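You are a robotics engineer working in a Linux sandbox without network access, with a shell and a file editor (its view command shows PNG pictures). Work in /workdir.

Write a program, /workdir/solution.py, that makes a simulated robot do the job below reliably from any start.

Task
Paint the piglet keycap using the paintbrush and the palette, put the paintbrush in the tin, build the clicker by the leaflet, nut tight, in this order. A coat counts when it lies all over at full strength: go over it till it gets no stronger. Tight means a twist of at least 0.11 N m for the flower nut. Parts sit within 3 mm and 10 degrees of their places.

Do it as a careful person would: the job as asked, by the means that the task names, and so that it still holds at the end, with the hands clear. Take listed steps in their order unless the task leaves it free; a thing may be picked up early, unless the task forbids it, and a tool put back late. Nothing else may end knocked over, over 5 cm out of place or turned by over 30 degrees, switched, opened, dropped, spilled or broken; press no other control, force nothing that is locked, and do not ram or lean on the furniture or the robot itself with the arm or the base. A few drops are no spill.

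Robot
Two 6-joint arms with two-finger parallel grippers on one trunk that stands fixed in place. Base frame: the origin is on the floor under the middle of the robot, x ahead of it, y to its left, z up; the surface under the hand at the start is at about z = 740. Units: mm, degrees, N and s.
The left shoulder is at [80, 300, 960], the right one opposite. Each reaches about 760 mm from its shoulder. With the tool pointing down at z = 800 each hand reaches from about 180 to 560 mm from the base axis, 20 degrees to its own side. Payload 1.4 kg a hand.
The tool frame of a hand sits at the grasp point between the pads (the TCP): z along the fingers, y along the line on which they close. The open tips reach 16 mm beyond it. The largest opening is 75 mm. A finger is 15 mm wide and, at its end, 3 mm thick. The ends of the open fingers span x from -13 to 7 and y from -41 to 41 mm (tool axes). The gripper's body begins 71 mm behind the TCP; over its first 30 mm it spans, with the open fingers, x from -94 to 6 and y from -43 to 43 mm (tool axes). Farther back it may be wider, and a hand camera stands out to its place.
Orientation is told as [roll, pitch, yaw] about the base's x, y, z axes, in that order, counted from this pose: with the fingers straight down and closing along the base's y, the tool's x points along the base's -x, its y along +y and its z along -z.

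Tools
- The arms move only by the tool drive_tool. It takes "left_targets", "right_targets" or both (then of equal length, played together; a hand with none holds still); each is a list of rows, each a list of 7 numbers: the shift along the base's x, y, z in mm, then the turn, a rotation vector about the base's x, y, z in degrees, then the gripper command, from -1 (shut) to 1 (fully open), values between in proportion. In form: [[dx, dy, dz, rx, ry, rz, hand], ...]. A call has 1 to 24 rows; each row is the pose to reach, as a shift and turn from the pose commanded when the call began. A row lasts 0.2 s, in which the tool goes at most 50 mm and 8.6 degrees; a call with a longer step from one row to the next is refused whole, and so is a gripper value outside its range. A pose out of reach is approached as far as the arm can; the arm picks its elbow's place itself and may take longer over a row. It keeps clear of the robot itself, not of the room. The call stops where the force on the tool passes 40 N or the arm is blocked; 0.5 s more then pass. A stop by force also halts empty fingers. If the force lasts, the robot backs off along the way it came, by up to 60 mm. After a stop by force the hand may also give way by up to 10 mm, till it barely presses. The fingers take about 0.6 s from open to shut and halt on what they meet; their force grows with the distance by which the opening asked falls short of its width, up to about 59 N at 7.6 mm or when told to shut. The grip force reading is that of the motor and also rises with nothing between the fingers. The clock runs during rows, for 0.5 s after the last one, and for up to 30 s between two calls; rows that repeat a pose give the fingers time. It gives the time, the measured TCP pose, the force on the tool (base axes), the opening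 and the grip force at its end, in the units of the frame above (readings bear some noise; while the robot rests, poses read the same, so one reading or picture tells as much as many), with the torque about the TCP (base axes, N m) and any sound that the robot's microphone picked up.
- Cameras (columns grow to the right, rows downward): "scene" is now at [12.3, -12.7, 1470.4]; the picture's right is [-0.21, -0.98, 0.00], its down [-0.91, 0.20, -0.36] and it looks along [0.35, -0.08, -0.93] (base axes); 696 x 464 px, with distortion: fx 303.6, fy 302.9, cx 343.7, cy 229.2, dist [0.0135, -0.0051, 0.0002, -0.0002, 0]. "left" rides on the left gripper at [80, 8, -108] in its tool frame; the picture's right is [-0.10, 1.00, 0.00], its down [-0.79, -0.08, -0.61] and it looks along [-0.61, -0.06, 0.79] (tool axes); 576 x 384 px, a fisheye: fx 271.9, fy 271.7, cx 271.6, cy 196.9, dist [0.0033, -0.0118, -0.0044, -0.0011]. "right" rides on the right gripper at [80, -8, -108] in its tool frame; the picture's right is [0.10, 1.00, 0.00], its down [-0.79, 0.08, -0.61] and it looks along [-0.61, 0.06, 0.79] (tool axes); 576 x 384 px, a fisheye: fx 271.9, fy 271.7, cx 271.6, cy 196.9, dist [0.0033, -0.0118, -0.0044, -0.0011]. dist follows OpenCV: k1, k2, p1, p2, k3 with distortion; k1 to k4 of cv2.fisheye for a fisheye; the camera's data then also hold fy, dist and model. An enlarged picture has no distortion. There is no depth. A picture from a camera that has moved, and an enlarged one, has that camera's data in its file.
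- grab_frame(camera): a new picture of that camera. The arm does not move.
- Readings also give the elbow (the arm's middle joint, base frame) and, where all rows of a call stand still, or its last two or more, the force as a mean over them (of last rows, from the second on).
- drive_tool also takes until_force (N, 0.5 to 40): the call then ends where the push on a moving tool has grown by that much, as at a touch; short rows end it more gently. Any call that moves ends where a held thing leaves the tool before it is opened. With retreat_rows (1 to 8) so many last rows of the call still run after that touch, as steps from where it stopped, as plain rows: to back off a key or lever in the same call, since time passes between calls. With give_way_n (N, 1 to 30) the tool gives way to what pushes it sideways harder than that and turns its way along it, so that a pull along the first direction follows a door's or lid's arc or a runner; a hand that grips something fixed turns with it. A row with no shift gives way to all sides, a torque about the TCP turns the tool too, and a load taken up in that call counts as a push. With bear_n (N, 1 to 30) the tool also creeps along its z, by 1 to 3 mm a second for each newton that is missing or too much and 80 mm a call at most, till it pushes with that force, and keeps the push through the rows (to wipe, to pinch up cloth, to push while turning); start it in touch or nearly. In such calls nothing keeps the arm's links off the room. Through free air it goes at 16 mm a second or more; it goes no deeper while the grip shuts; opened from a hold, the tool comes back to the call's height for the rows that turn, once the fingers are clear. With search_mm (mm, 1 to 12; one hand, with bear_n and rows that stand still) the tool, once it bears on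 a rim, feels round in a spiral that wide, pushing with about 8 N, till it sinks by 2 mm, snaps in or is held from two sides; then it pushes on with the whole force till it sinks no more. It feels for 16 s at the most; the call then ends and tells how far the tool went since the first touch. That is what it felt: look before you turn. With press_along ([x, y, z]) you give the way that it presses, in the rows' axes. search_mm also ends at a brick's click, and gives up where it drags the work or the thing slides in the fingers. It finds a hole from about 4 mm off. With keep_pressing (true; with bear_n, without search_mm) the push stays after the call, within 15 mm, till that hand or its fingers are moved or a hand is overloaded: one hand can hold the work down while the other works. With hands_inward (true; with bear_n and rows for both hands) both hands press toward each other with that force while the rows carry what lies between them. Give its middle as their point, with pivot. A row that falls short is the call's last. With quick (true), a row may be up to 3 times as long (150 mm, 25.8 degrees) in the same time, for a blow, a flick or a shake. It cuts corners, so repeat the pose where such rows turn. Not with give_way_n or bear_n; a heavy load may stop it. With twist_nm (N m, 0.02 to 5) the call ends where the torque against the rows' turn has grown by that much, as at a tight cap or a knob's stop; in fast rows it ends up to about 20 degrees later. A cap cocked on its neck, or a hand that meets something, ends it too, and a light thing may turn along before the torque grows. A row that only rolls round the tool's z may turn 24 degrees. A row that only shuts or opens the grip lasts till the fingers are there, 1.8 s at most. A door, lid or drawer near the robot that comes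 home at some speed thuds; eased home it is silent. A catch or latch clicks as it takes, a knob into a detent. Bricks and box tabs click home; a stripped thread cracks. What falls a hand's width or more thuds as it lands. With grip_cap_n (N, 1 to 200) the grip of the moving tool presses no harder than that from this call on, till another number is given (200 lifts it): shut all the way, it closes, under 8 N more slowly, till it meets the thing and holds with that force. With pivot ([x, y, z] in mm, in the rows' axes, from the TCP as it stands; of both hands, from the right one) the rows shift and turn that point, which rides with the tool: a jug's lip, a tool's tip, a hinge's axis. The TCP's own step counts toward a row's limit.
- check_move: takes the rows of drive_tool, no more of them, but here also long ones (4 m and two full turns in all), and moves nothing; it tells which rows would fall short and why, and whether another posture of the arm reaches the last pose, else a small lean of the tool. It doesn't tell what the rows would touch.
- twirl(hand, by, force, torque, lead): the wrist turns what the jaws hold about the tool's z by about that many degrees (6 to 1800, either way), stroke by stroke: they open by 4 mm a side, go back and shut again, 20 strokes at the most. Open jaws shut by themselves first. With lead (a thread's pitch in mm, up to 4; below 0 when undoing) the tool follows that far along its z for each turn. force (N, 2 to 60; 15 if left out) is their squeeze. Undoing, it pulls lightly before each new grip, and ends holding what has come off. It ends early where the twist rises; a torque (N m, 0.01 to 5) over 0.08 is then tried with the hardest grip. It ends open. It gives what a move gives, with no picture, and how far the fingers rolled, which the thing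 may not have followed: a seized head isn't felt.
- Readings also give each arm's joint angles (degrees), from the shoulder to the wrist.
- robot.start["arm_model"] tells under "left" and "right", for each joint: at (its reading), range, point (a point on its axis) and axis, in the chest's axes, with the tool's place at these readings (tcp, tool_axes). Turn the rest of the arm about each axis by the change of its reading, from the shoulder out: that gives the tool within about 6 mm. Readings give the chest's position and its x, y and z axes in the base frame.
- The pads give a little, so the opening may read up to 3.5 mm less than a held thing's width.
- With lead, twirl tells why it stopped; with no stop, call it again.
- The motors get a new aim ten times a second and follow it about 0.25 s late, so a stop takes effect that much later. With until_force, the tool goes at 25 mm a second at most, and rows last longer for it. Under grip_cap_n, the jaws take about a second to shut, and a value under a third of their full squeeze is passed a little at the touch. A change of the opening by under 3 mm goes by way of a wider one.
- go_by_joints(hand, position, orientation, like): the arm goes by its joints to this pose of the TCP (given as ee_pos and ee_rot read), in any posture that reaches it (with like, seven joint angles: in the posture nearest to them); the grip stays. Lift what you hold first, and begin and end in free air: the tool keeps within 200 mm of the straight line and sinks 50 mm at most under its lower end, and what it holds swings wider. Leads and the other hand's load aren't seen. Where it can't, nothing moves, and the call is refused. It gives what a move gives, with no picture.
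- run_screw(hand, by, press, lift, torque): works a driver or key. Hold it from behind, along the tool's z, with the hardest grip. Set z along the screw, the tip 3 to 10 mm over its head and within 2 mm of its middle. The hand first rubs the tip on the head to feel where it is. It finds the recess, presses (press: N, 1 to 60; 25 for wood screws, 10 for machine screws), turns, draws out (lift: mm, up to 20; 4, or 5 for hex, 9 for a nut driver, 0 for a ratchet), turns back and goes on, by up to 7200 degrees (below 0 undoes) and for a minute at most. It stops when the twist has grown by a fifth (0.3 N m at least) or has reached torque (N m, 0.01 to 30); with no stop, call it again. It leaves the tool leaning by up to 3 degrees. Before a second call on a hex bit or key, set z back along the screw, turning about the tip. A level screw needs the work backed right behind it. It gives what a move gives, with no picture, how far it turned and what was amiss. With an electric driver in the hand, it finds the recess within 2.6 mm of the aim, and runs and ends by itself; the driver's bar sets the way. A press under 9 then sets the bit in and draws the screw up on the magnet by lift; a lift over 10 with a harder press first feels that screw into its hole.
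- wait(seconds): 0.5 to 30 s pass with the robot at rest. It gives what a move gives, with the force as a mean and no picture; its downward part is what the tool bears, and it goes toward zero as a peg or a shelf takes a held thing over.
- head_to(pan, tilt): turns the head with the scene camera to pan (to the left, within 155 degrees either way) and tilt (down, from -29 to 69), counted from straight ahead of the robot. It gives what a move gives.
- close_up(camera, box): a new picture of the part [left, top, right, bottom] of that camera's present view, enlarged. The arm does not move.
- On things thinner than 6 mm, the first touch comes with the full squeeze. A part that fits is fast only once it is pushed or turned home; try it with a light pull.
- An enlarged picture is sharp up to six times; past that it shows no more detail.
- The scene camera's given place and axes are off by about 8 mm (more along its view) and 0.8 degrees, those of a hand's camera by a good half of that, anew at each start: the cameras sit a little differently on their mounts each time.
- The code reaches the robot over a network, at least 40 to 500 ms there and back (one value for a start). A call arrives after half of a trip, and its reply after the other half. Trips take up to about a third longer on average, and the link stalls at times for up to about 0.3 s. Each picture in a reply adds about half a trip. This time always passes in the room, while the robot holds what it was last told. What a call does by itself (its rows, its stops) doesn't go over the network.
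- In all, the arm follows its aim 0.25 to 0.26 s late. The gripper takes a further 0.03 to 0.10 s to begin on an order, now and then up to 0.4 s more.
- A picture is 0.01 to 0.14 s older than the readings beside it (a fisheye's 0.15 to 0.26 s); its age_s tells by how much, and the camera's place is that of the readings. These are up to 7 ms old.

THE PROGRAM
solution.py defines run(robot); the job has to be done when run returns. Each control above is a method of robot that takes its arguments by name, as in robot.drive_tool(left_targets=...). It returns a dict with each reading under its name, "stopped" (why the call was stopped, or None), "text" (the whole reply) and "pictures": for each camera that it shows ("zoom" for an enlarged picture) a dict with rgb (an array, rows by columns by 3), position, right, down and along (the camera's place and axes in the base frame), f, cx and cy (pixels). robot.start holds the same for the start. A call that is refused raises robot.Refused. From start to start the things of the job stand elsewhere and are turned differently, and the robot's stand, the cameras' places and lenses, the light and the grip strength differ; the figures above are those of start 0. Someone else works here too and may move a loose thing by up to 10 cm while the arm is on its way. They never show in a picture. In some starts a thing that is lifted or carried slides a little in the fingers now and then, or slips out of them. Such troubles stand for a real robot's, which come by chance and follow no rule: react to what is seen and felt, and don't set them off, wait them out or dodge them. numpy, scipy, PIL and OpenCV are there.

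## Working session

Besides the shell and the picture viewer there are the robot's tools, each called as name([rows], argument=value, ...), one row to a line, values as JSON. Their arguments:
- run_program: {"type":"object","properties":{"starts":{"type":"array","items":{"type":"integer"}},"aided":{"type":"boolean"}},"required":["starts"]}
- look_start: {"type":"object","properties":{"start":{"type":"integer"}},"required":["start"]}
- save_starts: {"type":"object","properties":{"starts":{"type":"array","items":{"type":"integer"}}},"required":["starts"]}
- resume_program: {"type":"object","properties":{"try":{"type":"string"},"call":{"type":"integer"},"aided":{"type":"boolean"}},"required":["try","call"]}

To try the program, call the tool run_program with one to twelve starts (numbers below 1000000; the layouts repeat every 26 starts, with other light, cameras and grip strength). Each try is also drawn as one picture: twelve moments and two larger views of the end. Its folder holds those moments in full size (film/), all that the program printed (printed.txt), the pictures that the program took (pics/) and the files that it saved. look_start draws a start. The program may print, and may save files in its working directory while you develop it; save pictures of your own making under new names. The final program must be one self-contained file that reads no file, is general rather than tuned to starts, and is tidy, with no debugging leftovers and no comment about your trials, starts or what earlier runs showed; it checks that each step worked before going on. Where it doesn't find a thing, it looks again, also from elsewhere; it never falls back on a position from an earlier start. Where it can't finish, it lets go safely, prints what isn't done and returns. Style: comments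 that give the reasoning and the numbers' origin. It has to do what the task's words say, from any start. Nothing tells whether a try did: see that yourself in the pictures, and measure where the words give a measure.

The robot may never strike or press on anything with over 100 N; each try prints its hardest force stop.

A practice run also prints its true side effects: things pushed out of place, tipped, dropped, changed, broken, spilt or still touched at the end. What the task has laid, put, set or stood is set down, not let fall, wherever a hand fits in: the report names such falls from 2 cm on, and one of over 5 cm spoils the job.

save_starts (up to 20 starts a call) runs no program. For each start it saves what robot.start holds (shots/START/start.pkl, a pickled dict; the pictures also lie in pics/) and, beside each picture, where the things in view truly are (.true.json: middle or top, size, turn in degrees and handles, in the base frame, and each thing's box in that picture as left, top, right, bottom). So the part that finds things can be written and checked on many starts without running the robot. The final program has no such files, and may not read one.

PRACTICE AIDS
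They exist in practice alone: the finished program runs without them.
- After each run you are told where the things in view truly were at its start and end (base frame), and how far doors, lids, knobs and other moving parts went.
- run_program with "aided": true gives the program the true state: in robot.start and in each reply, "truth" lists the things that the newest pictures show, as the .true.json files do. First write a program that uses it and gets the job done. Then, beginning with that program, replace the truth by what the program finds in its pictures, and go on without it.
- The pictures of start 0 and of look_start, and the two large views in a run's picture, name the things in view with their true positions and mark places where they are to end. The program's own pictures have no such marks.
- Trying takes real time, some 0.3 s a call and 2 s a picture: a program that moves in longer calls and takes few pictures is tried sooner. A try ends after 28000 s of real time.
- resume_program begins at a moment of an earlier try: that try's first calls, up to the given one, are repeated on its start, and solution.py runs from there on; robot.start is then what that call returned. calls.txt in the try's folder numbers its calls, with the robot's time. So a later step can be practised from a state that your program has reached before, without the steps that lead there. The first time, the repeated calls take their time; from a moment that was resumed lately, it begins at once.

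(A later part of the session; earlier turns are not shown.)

run_program(starts=[260,261,262,263,264,265,266,267,268,269,270,274])

```text
start 260: the program ran to its end; ended at 1388 s after 728 calls; force stops 0; side effects: none; picture: runs/074_start260/film.png
truly, at the start (base frame, mm): paintbrush middle [310.0, -308.0, 762.0], turned 2.0 degrees; piglet keycap middle [246.0, 120.0, 747.0], turned -40.0 degrees; palette middle [400.0, -224.0, 745.0], turned -104.0 degrees; tin top [229.0, -242.0, 744.0], turned -94.0 degrees; clicker base middle [275.0, -48.0, 759.0], turned -4.0 degrees; clicker cover middle [512.0, 285.0, 744.0], turned 163.0 degrees; flower nut middle [244.0, 279.0, 747.0], turned 67.0 degrees; hen keycap middle [354.0, 281.0, 747.0], turned 106.0 degrees; cow keycap middle [388.0, 50.0, 747.0], turned -85.0 degrees; panda keycap middle [209.0, 194.0, 747.0], turned -91.0 degrees; brush rest middle [311.0, -313.0, 752.0], turned -88.0 degrees; tin middle [229.0, -242.0, 749.0], turned -94.0 degrees; fourth switch stem middle [311.0, -50.0, 774.0], slid to -0.0 (shut 0.0, open 3.0); third switch stem middle [273.0, -48.0, 774.0], slid to -0.0 (shut 0.0, open 3.0); leaflet middle [582.0, -49.0, 873.0], turned -90.0 degrees; second switch stem middle [235.0, -45.0, 774.0], slid to -0.0 (shut 0.0, open 3.0)
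truly, at the end (base frame, mm): paintbrush middle [229.0, -239.0, 749.0], turned 176.0 degrees; piglet keycap middle [348.0, 130.0, 781.0], turned 59.0 degrees; palette middle [400.0, -223.0, 745.0], turned -104.0 degrees; tin top [229.0, -242.0, 744.0], turned -94.0 degrees; clicker base middle [330.0, 99.0, 759.0], turned 59.0 degrees; clicker cover middle [330.0, 99.0, 762.0], turned 59.0 degrees; flower nut middle [373.0, 172.0, 774.0], turned 86.0 degrees; hen keycap middle [290.0, 32.0, 781.0], turned 59.0 degrees; cow keycap middle [309.0, 65.0, 781.0], turned 59.0 degrees; panda keycap middle [329.0, 97.0, 781.0], turned 59.0 degrees; brush rest middle [310.0, -313.0, 752.0], turned -88.0 degrees; tin middle [229.0, -242.0, 749.0], turned -94.0 degrees; fourth switch stem middle [348.0, 130.0, 774.0], slid to -0.0 (shut 0.0, open 3.0)
truly, parts that move: fourth switch stem slides from 0 (shut) to 3 (open) mm: -0 at the start, -0 to 3 on the way, -0 at the end; third switch stem slides from 0 (shut) to 3 (open) mm: -0 at the start, -0 to 3 on the way, -0 at the end; second switch stem slides from 0 (shut) to 3 (open) mm: -0 at the start, -0 to 3 on the way, -0 at the end; first switch stem slides from 0 (shut) to 3 (open) mm: -0 at the start, -0 to 3 on the way, -0 at the end
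click the hen on: the hen is not where it was
Done.

start 261: the program ran to its end; ended at 1280 s after 737 calls; force stops 0; side effects: none; picture: runs/074_start261/film.png
truly, at the start (base frame, mm): paintbrush middle [353.0, -355.0, 762.0], turned 16.0 degrees; piglet keycap middle [329.0, -52.0, 747.0], turned 47.0 degrees; palette middle [516.0, -421.0, 745.0], turned -159.0 degrees; tin top [255.0, -383.0, 744.0], turned -93.0 degrees; clicker base middle [305.0, -182.0, 759.0], turned -162.0 degrees; clicker cover middle [481.0, 221.0, 744.0], turned -111.0 degrees; flower nut middle [344.0, 238.0, 747.0], turned -98.0 degrees; hen keycap middle [376.0, 126.0, 747.0], turned -151.0 degrees; cow keycap middle [449.0, -48.0, 747.0], turned -8.0 degrees; panda keycap middle [364.0, 24.0, 747.0], turned 21.0 degrees; brush rest middle [355.0, -360.0, 752.0], turned -74.0 degrees; second switch stem middle [343.0, -170.0, 774.0], slid to -0.0 (shut 0.0, open 3.0); first switch stem middle [379.0, -158.0, 774.0], slid to -0.0 (shut 0.0, open 3.0); third switch stem middle [307.0, -181.0, 774.0], slid to -0.0 (shut 0.0, open 3.0); fourth switch stem middle [271.0, -193.0, 774.0], slid to -0.0 (shut 0.0, open 3.0); tin middle [255.0, -383.0, 749.0], turned -93.0 degrees
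truly, at the end (base frame, mm): paintbrush middle [253.0, -382.0, 749.0], turned -3.0 degrees; piglet keycap middle [274.0, 53.0, 781.0], turned 118.0 degrees; palette middle [516.0, -421.0, 745.0], turned -159.0 degrees; tin top [254.0, -383.0, 744.0], turned -93.0 degrees; clicker base middle [292.0, 21.0, 759.0], turned 119.0 degrees; clicker cover middle [292.0, 21.0, 762.0], turned 119.0 degrees; flower nut middle [251.0, 96.0, 774.0], turned -120.0 degrees; hen keycap middle [330.0, -47.0, 781.0], turned 119.0 degrees; cow keycap middle [311.0, -14.0, 781.0], turned 119.0 degrees; panda keycap middle [293.0, 20.0, 781.0], turned 119.0 degrees; tin middle [254.0, -383.0, 749.0], turned -93.0 degrees; brush rest middle [354.0, -358.0, 752.0], turned -74.0 degrees
truly, parts that move: second switch stem slides from 0 (shut) to 3 (open) mm: -0 at the start, -0 to 3 on the way, -0 at the end; first switch stem slides from 0 (shut) to 3 (open) mm: -0 at the start, -0 to 3 on the way, -0 at the end; third switch stem slides from 0 (shut) to 3 (open) mm: -0 at the start, -0 to 3 on the way, -0 at the end; fourth switch stem slides from 0 (shut) to 3 (open) mm: -0 at the start, -0 to 3 on the way, -0 at the end
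Done.

start 262: the program ran to its end; ended at 1193 s after 681 calls; force stops 0; side effects: none; picture: runs/074_start262/film.png
truly, at the start (base frame, mm): paintbrush middle [410.0, -324.0, 762.0], turned 4.0 degrees; piglet keycap middle [424.0, 61.0, 747.0], turned 139.0 degrees; palette middle [499.0, -232.0, 745.0], turned -78.0 degrees; tin top [333.0, -280.0, 744.0], turned -91.0 degrees; clicker base middle [403.0, -66.0, 759.0], turned -12.0 degrees; clicker cover middle [561.0, 159.0, 744.0], turned -66.0 degrees; flower nut middle [343.0, 375.0, 747.0], turned 132.0 degrees; hen keycap middle [344.0, 172.0, 747.0], turned 43.0 degrees; cow keycap middle [460.0, 128.0, 747.0], turned 118.0 degrees; panda keycap middle [278.0, 217.0, 747.0], turned 95.0 degrees; brush rest middle [411.0, -329.0, 752.0], turned -86.0 degrees; tin middle [333.0, -280.0, 749.0], turned -91.0 degrees; fourth switch stem middle [438.0, -73.0, 774.0], slid to -0.0 (shut 0.0, open 3.0); third switch stem middle [401.0, -66.0, 774.0], slid to -0.0 (shut 0.0, open 3.0); second switch stem middle [364.0, -58.0, 774.0], slid to -0.0 (shut 0.0, open 3.0); first switch stem middle [327.0, -50.0, 774.0], slid to -0.0 (shut 0.0, open 3.0)
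truly, at the end (base frame, mm): paintbrush middle [332.0, -281.0, 749.0], turned 179.0 degrees; piglet keycap middle [386.0, 47.0, 781.0], turned 46.0 degrees; palette middle [500.0, -232.0, 745.0], turned -78.0 degrees; tin top [330.0, -281.0, 744.0], turned -91.0 degrees; clicker base middle [361.0, 22.0, 759.0], turned 45.0 degrees; clicker cover middle [361.0, 22.0, 762.0], turned 45.0 degrees; flower nut middle [420.0, 82.0, 774.0], turned 116.0 degrees; hen keycap middle [306.0, -34.0, 781.0], turned 46.0 degrees; cow keycap middle [333.0, -7.0, 781.0], turned 45.0 degrees; panda keycap middle [359.0, 20.0, 781.0], turned 45.0 degrees; brush rest middle [411.0, -328.0, 752.0], turned -86.0 degrees; tin middle [330.0, -281.0, 749.0], turned -91.0 degrees
truly, parts that move: fourth switch stem slides from 0 (shut) to 3 (open) mm: -0 at the start, -0 to 3 on the way, -0 at the end; third switch stem slides from 0 (shut) to 3 (open) mm: -0 at the start, -0 to 3 on the way, -0 at the end; second switch stem slides from 0 (shut) to 3 (open) mm: -0 at the start, -0 to 3 on the way, -0 at the end; first switch stem slides from 0 (shut) to 3 (open) mm: -0 at the start, -0 to 3 on the way, -0 at the end
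Done.

start 263: the program ran to its end; ended at 1364 s after 776 calls; force stops 0; side effects: none; picture: runs/074_start263/film.png
truly, at the start (base frame, mm): paintbrush middle [467.0, -361.0, 762.0], turned 2.0 degrees; piglet keycap middle [428.0, -91.0, 747.0], turned -21.0 degrees; palette middle [560.0, -393.0, 745.0], turned -75.0 degrees; tin top [363.0, -374.0, 744.0], turned -96.0 degrees; clicker base middle [518.0, -135.0, 759.0], turned -90.0 degrees; clicker cover middle [351.0, 198.0, 744.0], turned -86.0 degrees; flower nut middle [577.0, 255.0, 747.0], turned 70.0 degrees; hen keycap middle [478.0, 66.0, 747.0], turned 9.0 degrees; cow keycap middle [514.0, 130.0, 747.0], turned 158.0 degrees; panda keycap middle [423.0, 174.0, 747.0], turned -71.0 degrees; tin middle [363.0, -374.0, 749.0], turned -96.0 degrees; brush rest middle [468.0, -366.0, 752.0], turned -88.0 degrees; fourth switch stem middle [518.0, -171.0, 774.0], slid to -0.0 (shut 0.0, open 3.0); third switch stem middle [518.0, -133.0, 774.0], slid to -0.0 (shut 0.0, open 3.0); second switch stem middle [518.0, -95.0, 774.0], slid to -0.0 (shut 0.0, open 3.0); first switch stem middle [518.0, -57.0, 774.0], slid to -0.0 (shut 0.0, open 3.0)
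truly, at the end (base frame, mm): paintbrush middle [356.0, -375.0, 749.0], turned -6.0 degrees; piglet keycap middle [384.0, -100.0, 781.0], turned -121.0 degrees; palette middle [561.0, -394.0, 745.0], turned -75.0 degrees; tin top [361.0, -373.0, 744.0], turned -96.0 degrees; clicker base middle [402.0, -70.0, 759.0], turned -121.0 degrees; clicker cover middle [403.0, -69.0, 762.0], turned -121.0 degrees; flower nut middle [359.0, -143.0, 774.0], turned -14.0 degrees; hen keycap middle [442.0, -3.0, 781.0], turned -121.0 degrees; cow keycap middle [423.0, -35.0, 781.0], turned -121.0 degrees; panda keycap middle [403.0, -68.0, 781.0], turned -121.0 degrees; tin middle [361.0, -373.0, 749.0], turned -96.0 degrees; brush rest middle [467.0, -366.0, 752.0], turned -88.0 degrees
truly, parts that move: fourth switch stem slides from 0 (shut) to 3 (open) mm: -0 at the start, -0 to 3 on the way, -0 at the end; third switch stem slides from 0 (shut) to 3 (open) mm: -0 at the start, -0 to 3 on the way, -0 at the end; second switch stem slides from 0 (shut) to 3 (open) mm: -0 at the start, -0 to 3 on the way, -0 at the end; first switch stem slides from 0 (shut) to 3 (open) mm: -0 at the start, -0 to 3 on the way, -0 at the end
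put the nut on: the nut has missed the stud
Done.

start 264: the program ran to its end; ended at 1256 s after 702 calls; force stops 0; side effects: none; picture: runs/074_start264/film.png
truly, at the start (base frame, mm): paintbrush middle [314.0, -168.0, 762.0], turned 1.0 degrees; piglet keycap middle [324.0, 124.0, 747.0], turned -7.0 degrees; palette middle [475.0, -348.0, 745.0], turned -119.0 degrees; tin top [209.0, -276.0, 744.0], turned -94.0 degrees; clicker base middle [387.0, 115.0, 759.0], turned 91.0 degrees; clicker cover middle [494.0, 345.0, 744.0], turned -45.0 degrees; flower nut middle [294.0, 281.0, 747.0], turned -115.0 degrees; hen keycap middle [259.0, 354.0, 747.0], turned -61.0 degrees; cow keycap middle [258.0, 155.0, 747.0], turned 86.0 degrees; panda keycap middle [301.0, 225.0, 747.0], turned 153.0 degrees; fourth switch stem middle [386.0, 151.0, 774.0], slid to -0.0 (shut 0.0, open 3.0); brush rest middle [315.0, -173.0, 752.0], turned -89.0 degrees; third switch stem middle [387.0, 113.0, 774.0], slid to -0.0 (shut 0.0, open 3.0); tin middle [209.0, -276.0, 749.0], turned -94.0 degrees; second switch stem middle [388.0, 75.0, 774.0], slid to -0.0 (shut 0.0, open 3.0); first switch stem middle [389.0, 37.0, 774.0], slid to -0.0 (shut 0.0, open 3.0)
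truly, at the end (base frame, mm): paintbrush middle [210.0, -275.0, 749.0], turned 170.0 degrees; piglet keycap middle [372.0, 154.0, 781.0], turned 89.0 degrees; palette middle [475.0, -349.0, 745.0], turned -120.0 degrees; tin top [209.0, -276.0, 744.0], turned -94.0 degrees; clicker base middle [371.0, 118.0, 759.0], turned 88.0 degrees; clicker cover middle [370.0, 117.0, 762.0], turned 88.0 degrees; flower nut middle [373.0, 203.0, 774.0], turned 95.0 degrees; hen keycap middle [368.0, 40.0, 781.0], turned 89.0 degrees; cow keycap middle [369.0, 78.0, 781.0], turned 89.0 degrees; panda keycap middle [370.0, 116.0, 781.0], turned 88.0 degrees; tin middle [209.0, -276.0, 749.0], turned -94.0 degrees; brush rest middle [315.0, -173.0, 752.0], turned -89.0 degrees; fourth switch stem middle [372.0, 154.0, 774.0], slid to -0.0 (shut 0.0, open 3.0)
truly, parts that move: fourth switch stem slides from 0 (shut) to 3 (open) mm: -0 at the start, -0 to 3 on the way, -0 at the end; third switch stem slides from 0 (shut) to 3 (open) mm: -0 at the start, -0 to 3 on the way, -0 at the end; second switch stem slides from 0 (shut) to 3 (open) mm: -0 at the start, -0 to 3 on the way, -0 at the end; first switch stem slides from 0 (shut) to 3 (open) mm: -0 at the start, -0 to 3 on the way, -0 at the end; light switch rocker turns from -7 (shut) to 7 (open) degrees: 7 at the start, 7 to 7 on the way, 7 at the end
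Done.

start 265: the program ran to its end; ended at 1306 s after 729 calls; force stops 0; side effects: none; picture: runs/074_start265/film.png
truly, at the start (base frame, mm): paintbrush middle [372.0, -278.0, 762.0], turned 0.0 degrees; piglet keycap middle [279.0, -13.0, 747.0], turned 9.0 degrees; palette middle [459.0, -279.0, 745.0], turned -91.0 degrees; tin top [281.0, -339.0, 744.0], turned -91.0 degrees; clicker base middle [469.0, -83.0, 759.0], turned 89.0 degrees; clicker cover middle [524.0, 248.0, 744.0], turned -110.0 degrees; flower nut middle [327.0, 358.0, 747.0], turned 71.0 degrees; hen keycap middle [303.0, 181.0, 747.0], turned -12.0 degrees; cow keycap middle [423.0, 168.0, 747.0], turned -74.0 degrees; panda keycap middle [298.0, 127.0, 747.0], turned 141.0 degrees; brush rest middle [372.0, -283.0, 752.0], turned -90.0 degrees; tin middle [281.0, -339.0, 749.0], turned -91.0 degrees; first switch stem middle [468.0, -161.0, 774.0], slid to -0.0 (shut 0.0, open 3.0); second switch stem middle [468.0, -123.0, 774.0], slid to -0.0 (shut 0.0, open 3.0); third switch stem middle [469.0, -85.0, 774.0], slid to -0.0 (shut 0.0, open 3.0); fourth switch stem middle [470.0, -47.0, 774.0], slid to -0.0 (shut 0.0, open 3.0)
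truly, at the end (base frame, mm): paintbrush middle [272.0, -340.0, 748.0], turned -1.0 degrees; piglet keycap middle [412.0, 40.0, 781.0], turned 57.0 degrees; palette middle [459.0, -279.0, 745.0], turned -91.0 degrees; tin top [276.0, -338.0, 744.0], turned -91.0 degrees; clicker base middle [392.0, 10.0, 759.0], turned 57.0 degrees; clicker cover middle [392.0, 9.0, 762.0], turned 57.0 degrees; flower nut middle [438.0, 81.0, 774.0], turned 51.0 degrees; hen keycap middle [350.0, -56.0, 781.0], turned 57.0 degrees; cow keycap middle [371.0, -24.0, 781.0], turned 57.0 degrees; panda keycap middle [391.0, 8.0, 781.0], turned 57.0 degrees; tin middle [276.0, -338.0, 749.0], turned -91.0 degrees; brush rest middle [372.0, -283.0, 752.0], turned -90.0 degrees
truly, parts that move: first switch stem slides from 0 (shut) to 3 (open) mm: -0 at the start, -0 to 3 on the way, -0 at the end; second switch stem slides from 0 (shut) to 3 (open) mm: -0 at the start, -0 to 3 on the way, -0 at the end; third switch stem slides from 0 (shut) to 3 (open) mm: -0 at the start, -0 to 3 on the way, -0 at the end; fourth switch stem slides from 0 (shut) to 3 (open) mm: -0 at the start, -0 to 3 on the way, -0 at the end
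put the cover on: the cover slipped out of the left hand
Done.

start 266: the program ran to its end; ended at 1604 s after 759 calls; force stops 0; side effects: none; picture: runs/074_start266/film.png
truly, at the start (base frame, mm): paintbrush middle [463.0, -365.0, 762.0], turned 21.0 degrees; piglet keycap middle [418.0, -96.0, 747.0], turned -7.0 degrees; palette middle [586.0, -434.0, 745.0], turned -78.0 degrees; tin top [345.0, -375.0, 744.0], turned -89.0 degrees; clicker base middle [491.0, -196.0, 759.0], turned -1.0 degrees; clicker cover middle [677.0, 180.0, 744.0], turned 159.0 degrees; flower nut middle [394.0, 106.0, 747.0], turned 21.0 degrees; hen keycap middle [539.0, 77.0, 747.0], turned 46.0 degrees; cow keycap middle [488.0, -74.0, 747.0], turned 18.0 degrees; panda keycap middle [455.0, 95.0, 747.0], turned -42.0 degrees; first switch stem middle [413.0, -195.0, 774.0], slid to -0.0 (shut 0.0, open 3.0); second switch stem middle [451.0, -196.0, 774.0], slid to -0.0 (shut 0.0, open 3.0); tin middle [345.0, -375.0, 749.0], turned -89.0 degrees; brush rest middle [466.0, -370.0, 752.0], turned -69.0 degrees; third switch stem middle [489.0, -196.0, 774.0], slid to -0.0 (shut 0.0, open 3.0); fourth switch stem middle [527.0, -196.0, 774.0], slid to -0.0 (shut 0.0, open 3.0)
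truly, at the end (base frame, mm): paintbrush middle [347.0, -374.0, 748.0], turned 1.0 degrees; piglet keycap middle [370.0, -65.0, 781.0], turned -122.0 degrees; palette middle [586.0, -434.0, 745.0], turned -79.0 degrees; tin top [349.0, -373.0, 744.0], turned -89.0 degrees; clicker base middle [388.0, -34.0, 759.0], turned -121.0 degrees; clicker cover middle [389.0, -35.0, 762.0], turned -121.0 degrees; flower nut middle [344.0, -107.0, 774.0], turned 13.0 degrees; hen keycap middle [429.0, 32.0, 781.0], turned -122.0 degrees; cow keycap middle [409.0, 0.0, 781.0], turned -121.0 degrees; panda keycap middle [389.0, -33.0, 781.0], turned -121.0 degrees; tin middle [349.0, -373.0, 749.0], turned -89.0 degrees; brush rest middle [465.0, -369.0, 752.0], turned -69.0 degrees
truly, parts that move: first switch stem slides from 0 (shut) to 3 (open) mm: -0 at the start, -0 to 3 on the way, -0 at the end; second switch stem slides from 0 (shut) to 3 (open) mm: -0 at the start, -0 to 3 on the way, -0 at the end; third switch stem slides from 0 (shut) to 3 (open) mm: -0 at the start, -0 to 3 on the way, -0 at the end; fourth switch stem slides from 0 (shut) to 3 (open) mm: -0 at the start, -0 to 3 on the way, -0 at the end
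Done.

start 267: the program ran to its end; ended at 1474 s after 709 calls; force stops 0; side effects: none; picture: runs/074_start267/film.png
truly, at the start (base frame, mm): paintbrush middle [364.0, -377.0, 762.0], turned 14.0 degrees; piglet keycap middle [310.0, -27.0, 747.0], turned -87.0 degrees; palette middle [464.0, -335.0, 745.0], turned 92.0 degrees; tin top [264.0, -359.0, 744.0], turned -98.0 degrees; clicker base middle [400.0, -63.0, 759.0], turned 75.0 degrees; clicker cover middle [581.0, 197.0, 744.0], turned -26.0 degrees; flower nut middle [331.0, 243.0, 747.0], turned 142.0 degrees; hen keycap middle [423.0, 163.0, 747.0], turned -48.0 degrees; cow keycap middle [320.0, 104.0, 747.0], turned 125.0 degrees; panda keycap middle [315.0, 22.0, 747.0], turned 4.0 degrees; brush rest middle [365.0, -382.0, 752.0], turned -76.0 degrees; first switch stem middle [380.0, -139.0, 774.0], slid to -0.0 (shut 0.0, open 3.0); tin middle [264.0, -359.0, 749.0], turned -98.0 degrees; second switch stem middle [390.0, -102.0, 774.0], slid to -0.0 (shut 0.0, open 3.0); third switch stem middle [399.0, -65.0, 774.0], slid to -0.0 (shut 0.0, open 3.0); leaflet middle [623.0, -138.0, 873.0], turned -91.0 degrees
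truly, at the end (base frame, mm): paintbrush middle [266.0, -360.0, 749.0], turned -8.0 degrees; piglet keycap middle [419.0, 54.0, 781.0], turned 59.0 degrees; palette middle [464.0, -336.0, 745.0], turned 92.0 degrees; tin top [263.0, -359.0, 744.0], turned -98.0 degrees; clicker base middle [400.0, 23.0, 759.0], turned 59.0 degrees; clicker cover middle [400.0, 23.0, 762.0], turned 60.0 degrees; flower nut middle [444.0, 96.0, 774.0], turned 21.0 degrees; hen keycap middle [361.0, -45.0, 781.0], turned 60.0 degrees; cow keycap middle [380.0, -12.0, 781.0], turned 59.0 degrees; panda keycap middle [399.0, 21.0, 781.0], turned 60.0 degrees; brush rest middle [366.0, -381.0, 752.0], turned -76.0 degrees; tin middle [263.0, -359.0, 749.0], turned -98.0 degrees
truly, parts that move: first switch stem slides from 0 (shut) to 3 (open) mm: -0 at the start, -0 to 3 on the way, -0 at the end; second switch stem slides from 0 (shut) to 3 (open) mm: -0 at the start, -0 to 3 on the way, -0 at the end; third switch stem slides from 0 (shut) to 3 (open) mm: -0 at the start, -0 to 3 on the way, -0 at the end; fourth switch stem slides from 0 (shut) to 3 (open) mm: -0 at the start, -0 to 3 on the way, -0 at the end
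Done.

start 268: the program ran to its end; ended at 1398 s after 710 calls; force stops 0; side effects: none; picture: runs/074_start268/film.png
truly, at the start (base frame, mm): paintbrush middle [384.0, -278.0, 762.0], turned -11.0 degrees; piglet keycap middle [408.0, 132.0, 747.0], turned -81.0 degrees; palette middle [561.0, -237.0, 745.0], turned -4.0 degrees; tin top [247.0, -130.0, 744.0], turned 87.0 degrees; clicker base middle [432.0, -40.0, 759.0], turned 98.0 degrees; clicker cover middle [481.0, 235.0, 744.0], turned -85.0 degrees; flower nut middle [451.0, 440.0, 747.0], turned 154.0 degrees; hen keycap middle [278.0, 255.0, 747.0], turned -5.0 degrees; cow keycap middle [366.0, 274.0, 747.0], turned 119.0 degrees; panda keycap middle [300.0, 326.0, 747.0], turned -29.0 degrees; brush rest middle [384.0, -283.0, 752.0], turned -101.0 degrees; first switch stem middle [443.0, -117.0, 774.0], slid to -0.0 (shut 0.0, open 3.0); second switch stem middle [437.0, -80.0, 774.0], slid to -0.0 (shut 0.0, open 3.0); tin middle [247.0, -130.0, 749.0], turned 87.0 degrees; third switch stem middle [432.0, -42.0, 774.0], slid to -0.0 (shut 0.0, open 3.0); fourth switch stem middle [427.0, -4.0, 774.0], slid to -0.0 (shut 0.0, open 3.0)
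truly, at the end (base frame, mm): paintbrush middle [249.0, -126.0, 749.0], turned 178.0 degrees; piglet keycap middle [367.0, 111.0, 781.0], turned 88.0 degrees; palette middle [561.0, -237.0, 745.0], turned -4.0 degrees; tin top [247.0, -130.0, 744.0], turned 87.0 degrees; clicker base middle [366.0, 75.0, 759.0], turned 88.0 degrees; clicker cover middle [366.0, 75.0, 762.0], turned 89.0 degrees; flower nut middle [368.0, 160.0, 774.0], turned 156.0 degrees; hen keycap middle [363.0, -3.0, 781.0], turned 89.0 degrees; cow keycap middle [364.0, 35.0, 781.0], turned 88.0 degrees; panda keycap middle [366.0, 73.0, 781.0], turned 88.0 degrees; brush rest middle [383.0, -282.0, 752.0], turned -101.0 degrees; fourth switch stem middle [367.0, 111.0, 774.0], slid to -0.0 (shut 0.0, open 3.0); tin middle [247.0, -130.0, 749.0], turned 87.0 degrees
truly, parts that move: first switch stem slides from 0 (shut) to 3 (open) mm: -0 at the start, -0 to 3 on the way, -0 at the end; second switch stem slides from 0 (shut) to 3 (open) mm: -0 at the start, -0 to 3 on the way, -0 at the end; third switch stem slides from 0 (shut) to 3 (open) mm: -0 at the start, -0 to 3 on the way, -0 at the end; fourth switch stem slides from 0 (shut) to 3 (open) mm: -0 at the start, -0 to 3 on the way, -0 at the end
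put the cover on: the cover is not where it was
Done.

start 269: the program ran to its end; ended at 1355 s after 737 calls; force stops 0; side effects: none; picture: runs/074_start269/film.png
truly, at the start (base frame, mm): paintbrush middle [446.0, -242.0, 762.0], turned 19.0 degrees; piglet keycap middle [337.0, 102.0, 747.0], turned 24.0 degrees; palette middle [584.0, -275.0, 745.0], turned -11.0 degrees; tin top [309.0, -283.0, 744.0], turned -94.0 degrees; clicker base middle [468.0, 15.0, 759.0], turned -90.0 degrees; clicker cover middle [539.0, 100.0, 744.0], turned -95.0 degrees; flower nut middle [522.0, 363.0, 747.0], turned -7.0 degrees; hen keycap middle [372.0, 206.0, 747.0], turned -176.0 degrees; cow keycap middle [460.0, 159.0, 747.0], turned -10.0 degrees; panda keycap middle [323.0, 276.0, 747.0], turned -152.0 degrees; brush rest middle [448.0, -247.0, 752.0], turned -71.0 degrees; tin middle [309.0, -283.0, 749.0], turned -94.0 degrees; first switch stem middle [468.0, 93.0, 774.0], slid to -0.0 (shut 0.0, open 3.0); second switch stem middle [468.0, 55.0, 774.0], slid to -0.0 (shut 0.0, open 3.0); fourth switch stem middle [468.0, -21.0, 774.0], slid to -0.0 (shut 0.0, open 3.0); third switch stem middle [468.0, 17.0, 774.0], slid to -0.0 (shut 0.0, open 3.0)
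truly, at the end (base frame, mm): paintbrush middle [305.0, -285.0, 749.0], turned -3.0 degrees; piglet keycap middle [373.0, 52.0, 781.0], turned -60.0 degrees; palette middle [585.0, -275.0, 745.0], turned -11.0 degrees; tin top [305.0, -283.0, 744.0], turned -93.0 degrees; clicker base middle [355.0, 83.0, 759.0], turned -60.0 degrees; clicker cover middle [355.0, 82.0, 762.0], turned -60.0 degrees; flower nut middle [398.0, 9.0, 774.0], turned 87.0 degrees; hen keycap middle [316.0, 150.0, 781.0], turned -60.0 degrees; cow keycap middle [335.0, 118.0, 781.0], turned -60.0 degrees; panda keycap middle [354.0, 85.0, 781.0], turned -60.0 degrees; tin middle [305.0, -283.0, 749.0], turned -93.0 degrees; brush rest middle [448.0, -247.0, 752.0], turned -71.0 degrees
truly, parts that move: first switch stem slides from 0 (shut) to 3 (open) mm: -0 at the start, -0 to 3 on the way, -0 at the end; second switch stem slides from 0 (shut) to 3 (open) mm: -0 at the start, -0 to 3 on the way, -0 at the end; fourth switch stem slides from 0 (shut) to 3 (open) mm: -0 at the start, -0 to 3 on the way, -0 at the end; third switch stem slides from 0 (shut) to 3 (open) mm: -0 at the start, -0 to 3 on the way, -0 at the end
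Done.

start 270: the program ran to its end; ended at 1312 s after 724 calls; force stops 0; side effects: none; picture: runs/074_start270/film.png
truly, at the start (base frame, mm): paintbrush middle [415.0, -327.0, 762.0], turned 26.0 degrees; piglet keycap middle [336.0, 28.0, 747.0], turned 104.0 degrees; palette middle [384.0, -134.0, 745.0], turned -129.0 degrees; tin top [212.0, -326.0, 744.0], turned 95.0 degrees; clicker base middle [211.0, -26.0, 759.0], turned -91.0 degrees; clicker cover middle [502.0, 200.0, 744.0], turned 3.0 degrees; flower nut middle [266.0, 150.0, 747.0], turned -80.0 degrees; hen keycap middle [383.0, 111.0, 747.0], turned -66.0 degrees; cow keycap middle [434.0, -22.0, 747.0], turned -113.0 degrees; panda keycap middle [237.0, 208.0, 747.0], turned -152.0 degrees; brush rest middle [418.0, -331.0, 752.0], turned -64.0 degrees; tin middle [212.0, -326.0, 749.0], turned 95.0 degrees; leaflet middle [581.0, -103.0, 873.0], turned -90.0 degrees; first switch stem middle [212.0, 52.0, 774.0], slid to -0.0 (shut 0.0, open 3.0)
truly, at the end (base frame, mm): paintbrush middle [186.0, -331.0, 748.0], turned 6.0 degrees; piglet keycap middle [249.0, -43.0, 781.0], turned -92.0 degrees; palette middle [384.0, -133.0, 745.0], turned -129.0 degrees; tin top [213.0, -325.0, 744.0], turned 95.0 degrees; clicker base middle [250.0, -7.0, 759.0], turned -92.0 degrees; clicker cover middle [250.0, -8.0, 762.0], turned -92.0 degrees; flower nut middle [247.0, -92.0, 774.0], turned 125.0 degrees; hen keycap middle [253.0, 71.0, 781.0], turned -93.0 degrees; cow keycap middle [252.0, 33.0, 781.0], turned -92.0 degrees; panda keycap middle [250.0, -5.0, 781.0], turned -92.0 degrees; tin middle [213.0, -325.0, 749.0], turned 95.0 degrees; brush rest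 middle [418.0, -331.0, 752.0], turned -64.0 degrees
truly, parts that move: first switch stem slides from 0 (shut) to 3 (open) mm: -0 at the start, -0 to 3 on the way, -0 at the end; third switch stem slides from 0 (shut) to 3 (open) mm: -0 at the start, -0 to 3 on the way, -0 at the end; second switch stem slides from 0 (shut) to 3 (open) mm: -0 at the start, -0 to 3 on the way, -0 at the end; fourth switch stem slides from 0 (shut) to 3 (open) mm: -0 at the start, -0 to 3 on the way, -0 at the end
Done.

start 274: the program ran to its end; ended at 1275 s after 702 calls; force stops 0; side effects: none; picture: runs/074_start274/film.png
truly, at the start (base frame, mm): paintbrush middle [369.0, -217.0, 762.0], turned -3.0 degrees; piglet keycap middle [279.0, 148.0, 747.0], turned -94.0 degrees; palette middle [522.0, -306.0, 745.0], turned 14.0 degrees; tin top [282.0, -212.0, 744.0], turned -91.0 degrees; clicker base middle [313.0, 25.0, 759.0], turned 25.0 degrees; clicker cover middle [426.0, 330.0, 744.0], turned -93.0 degrees; hen keycap middle [356.0, 392.0, 747.0], turned 101.0 degrees; cow keycap middle [376.0, 180.0, 747.0], turned 98.0 degrees; panda keycap middle [436.0, 174.0, 747.0], turned -98.0 degrees; brush rest middle [369.0, -222.0, 752.0], turned -93.0 degrees; tin middle [282.0, -212.0, 749.0], turned -91.0 degrees; leaflet middle [609.0, 136.0, 873.0], turned -93.0 degrees; fourth switch stem middle [346.0, 40.0, 774.0], slid to -0.0 (shut 0.0, open 3.0); third switch stem middle [311.0, 24.0, 774.0], slid to -0.0 (shut 0.0, open 3.0); second switch stem middle [277.0, 8.0, 774.0], slid to -0.0 (shut 0.0, open 3.0); first switch stem middle [242.0, -8.0, 774.0], slid to -0.0 (shut 0.0, open 3.0)
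truly, at the end (base frame, mm): paintbrush middle [282.0, -215.0, 749.0], turned -2.0 degrees; piglet keycap middle [401.0, 36.0, 781.0], turned -45.0 degrees; palette middle [522.0, -306.0, 745.0], turned 14.0 degrees; tin top [282.0, -212.0, 744.0], turned -91.0 degrees; clicker base middle [375.0, 61.0, 759.0], turned -45.0 degrees; clicker cover middle [375.0, 60.0, 762.0], turned -45.0 degrees; flower nut middle [436.0, 1.0, 774.0], turned 93.0 degrees; hen keycap middle [320.0, 116.0, 781.0], turned -44.0 degrees; cow keycap middle [347.0, 89.0, 781.0], turned -45.0 degrees; panda keycap middle [374.0, 62.0, 781.0], turned -45.0 degrees; brush rest middle [369.0, -222.0, 752.0], turned -93.0 degrees; tin middle [282.0, -212.0, 749.0], turned -91.0 degrees
truly, parts that move: fourth switch stem slides from 0 (shut) to 3 (open) mm: -0 at the start, -0 to 3 on the way, -0 at the end; third switch stem slides from 0 (shut) to 3 (open) mm: -0 at the start, -0 to 3 on the way, -0 at the end; second switch stem slides from 0 (shut) to 3 (open) mm: -0 at the start, -0 to 3 on the way, -0 at the end; first switch stem slides from 0 (shut) to 3 (open) mm: -0 at the start, -0 to 3 on the way, -0 at the end
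click the panda on: the panda is not where it was
Done.
```

```bash
cd /workdir; cmp solution.py dev/final_v3.py && echo same; python3 dev/walls.py 074; ls runs/074_start270 runs/074_start270/film; tail -5 runs/074_start270/calls.txt | cut -c1-300
```

```text
same
074_start260 [(188, 26), (293, 31), (380, 23), (454, 16)]
074_start261 [(159, 24), (242, 19), (337, 27), (426, 25)]
074_start262 [(172, 28), (256, 21), (329, 17), (405, 19)]
074_start263 [(186, 22), (268, 20), (344, 19), (416, 17)]
074_start264 [(162, 23), (241, 19), (334, 26), (413, 20)]
074_start265 [(160, 24), (251, 23), (343, 25), (426, 21)]
074_start266 [(180, 26), (267, 23), (344, 18), (437, 27)]
074_start267 [(175, 28), (257, 21), (330, 17), (411, 21)]
074_start268 [(179, 29), (262, 20), (347, 21), (426, 21)]
074_start269 [(162, 22), (252, 23), (333, 21), (429, 29)]
074_start270 [(166, 24), (252, 21), (330, 19), (412, 21)]
074_start274 [(153, 22), (235, 19), (316, 19), (398, 21)]
runs/074_start270:
calls.txt
film
film.png
pics
printed.txt
solution.py

runs/074_start270/film:
00_0s.png
01_40s.png
02_91s.png
03_134s.png
04_203s.png
05_288s.png
06_458s.png
07_642s.png
08_795s.png
09_930s.png
10_1157s.png
11_1312s.png
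720 1302.6 s drive_tool
721 1304.3 s drive_tool
722 1305.5 s drive_tool
723 1307.2 s drive_tool
724 1312.3 s drive_tool
```

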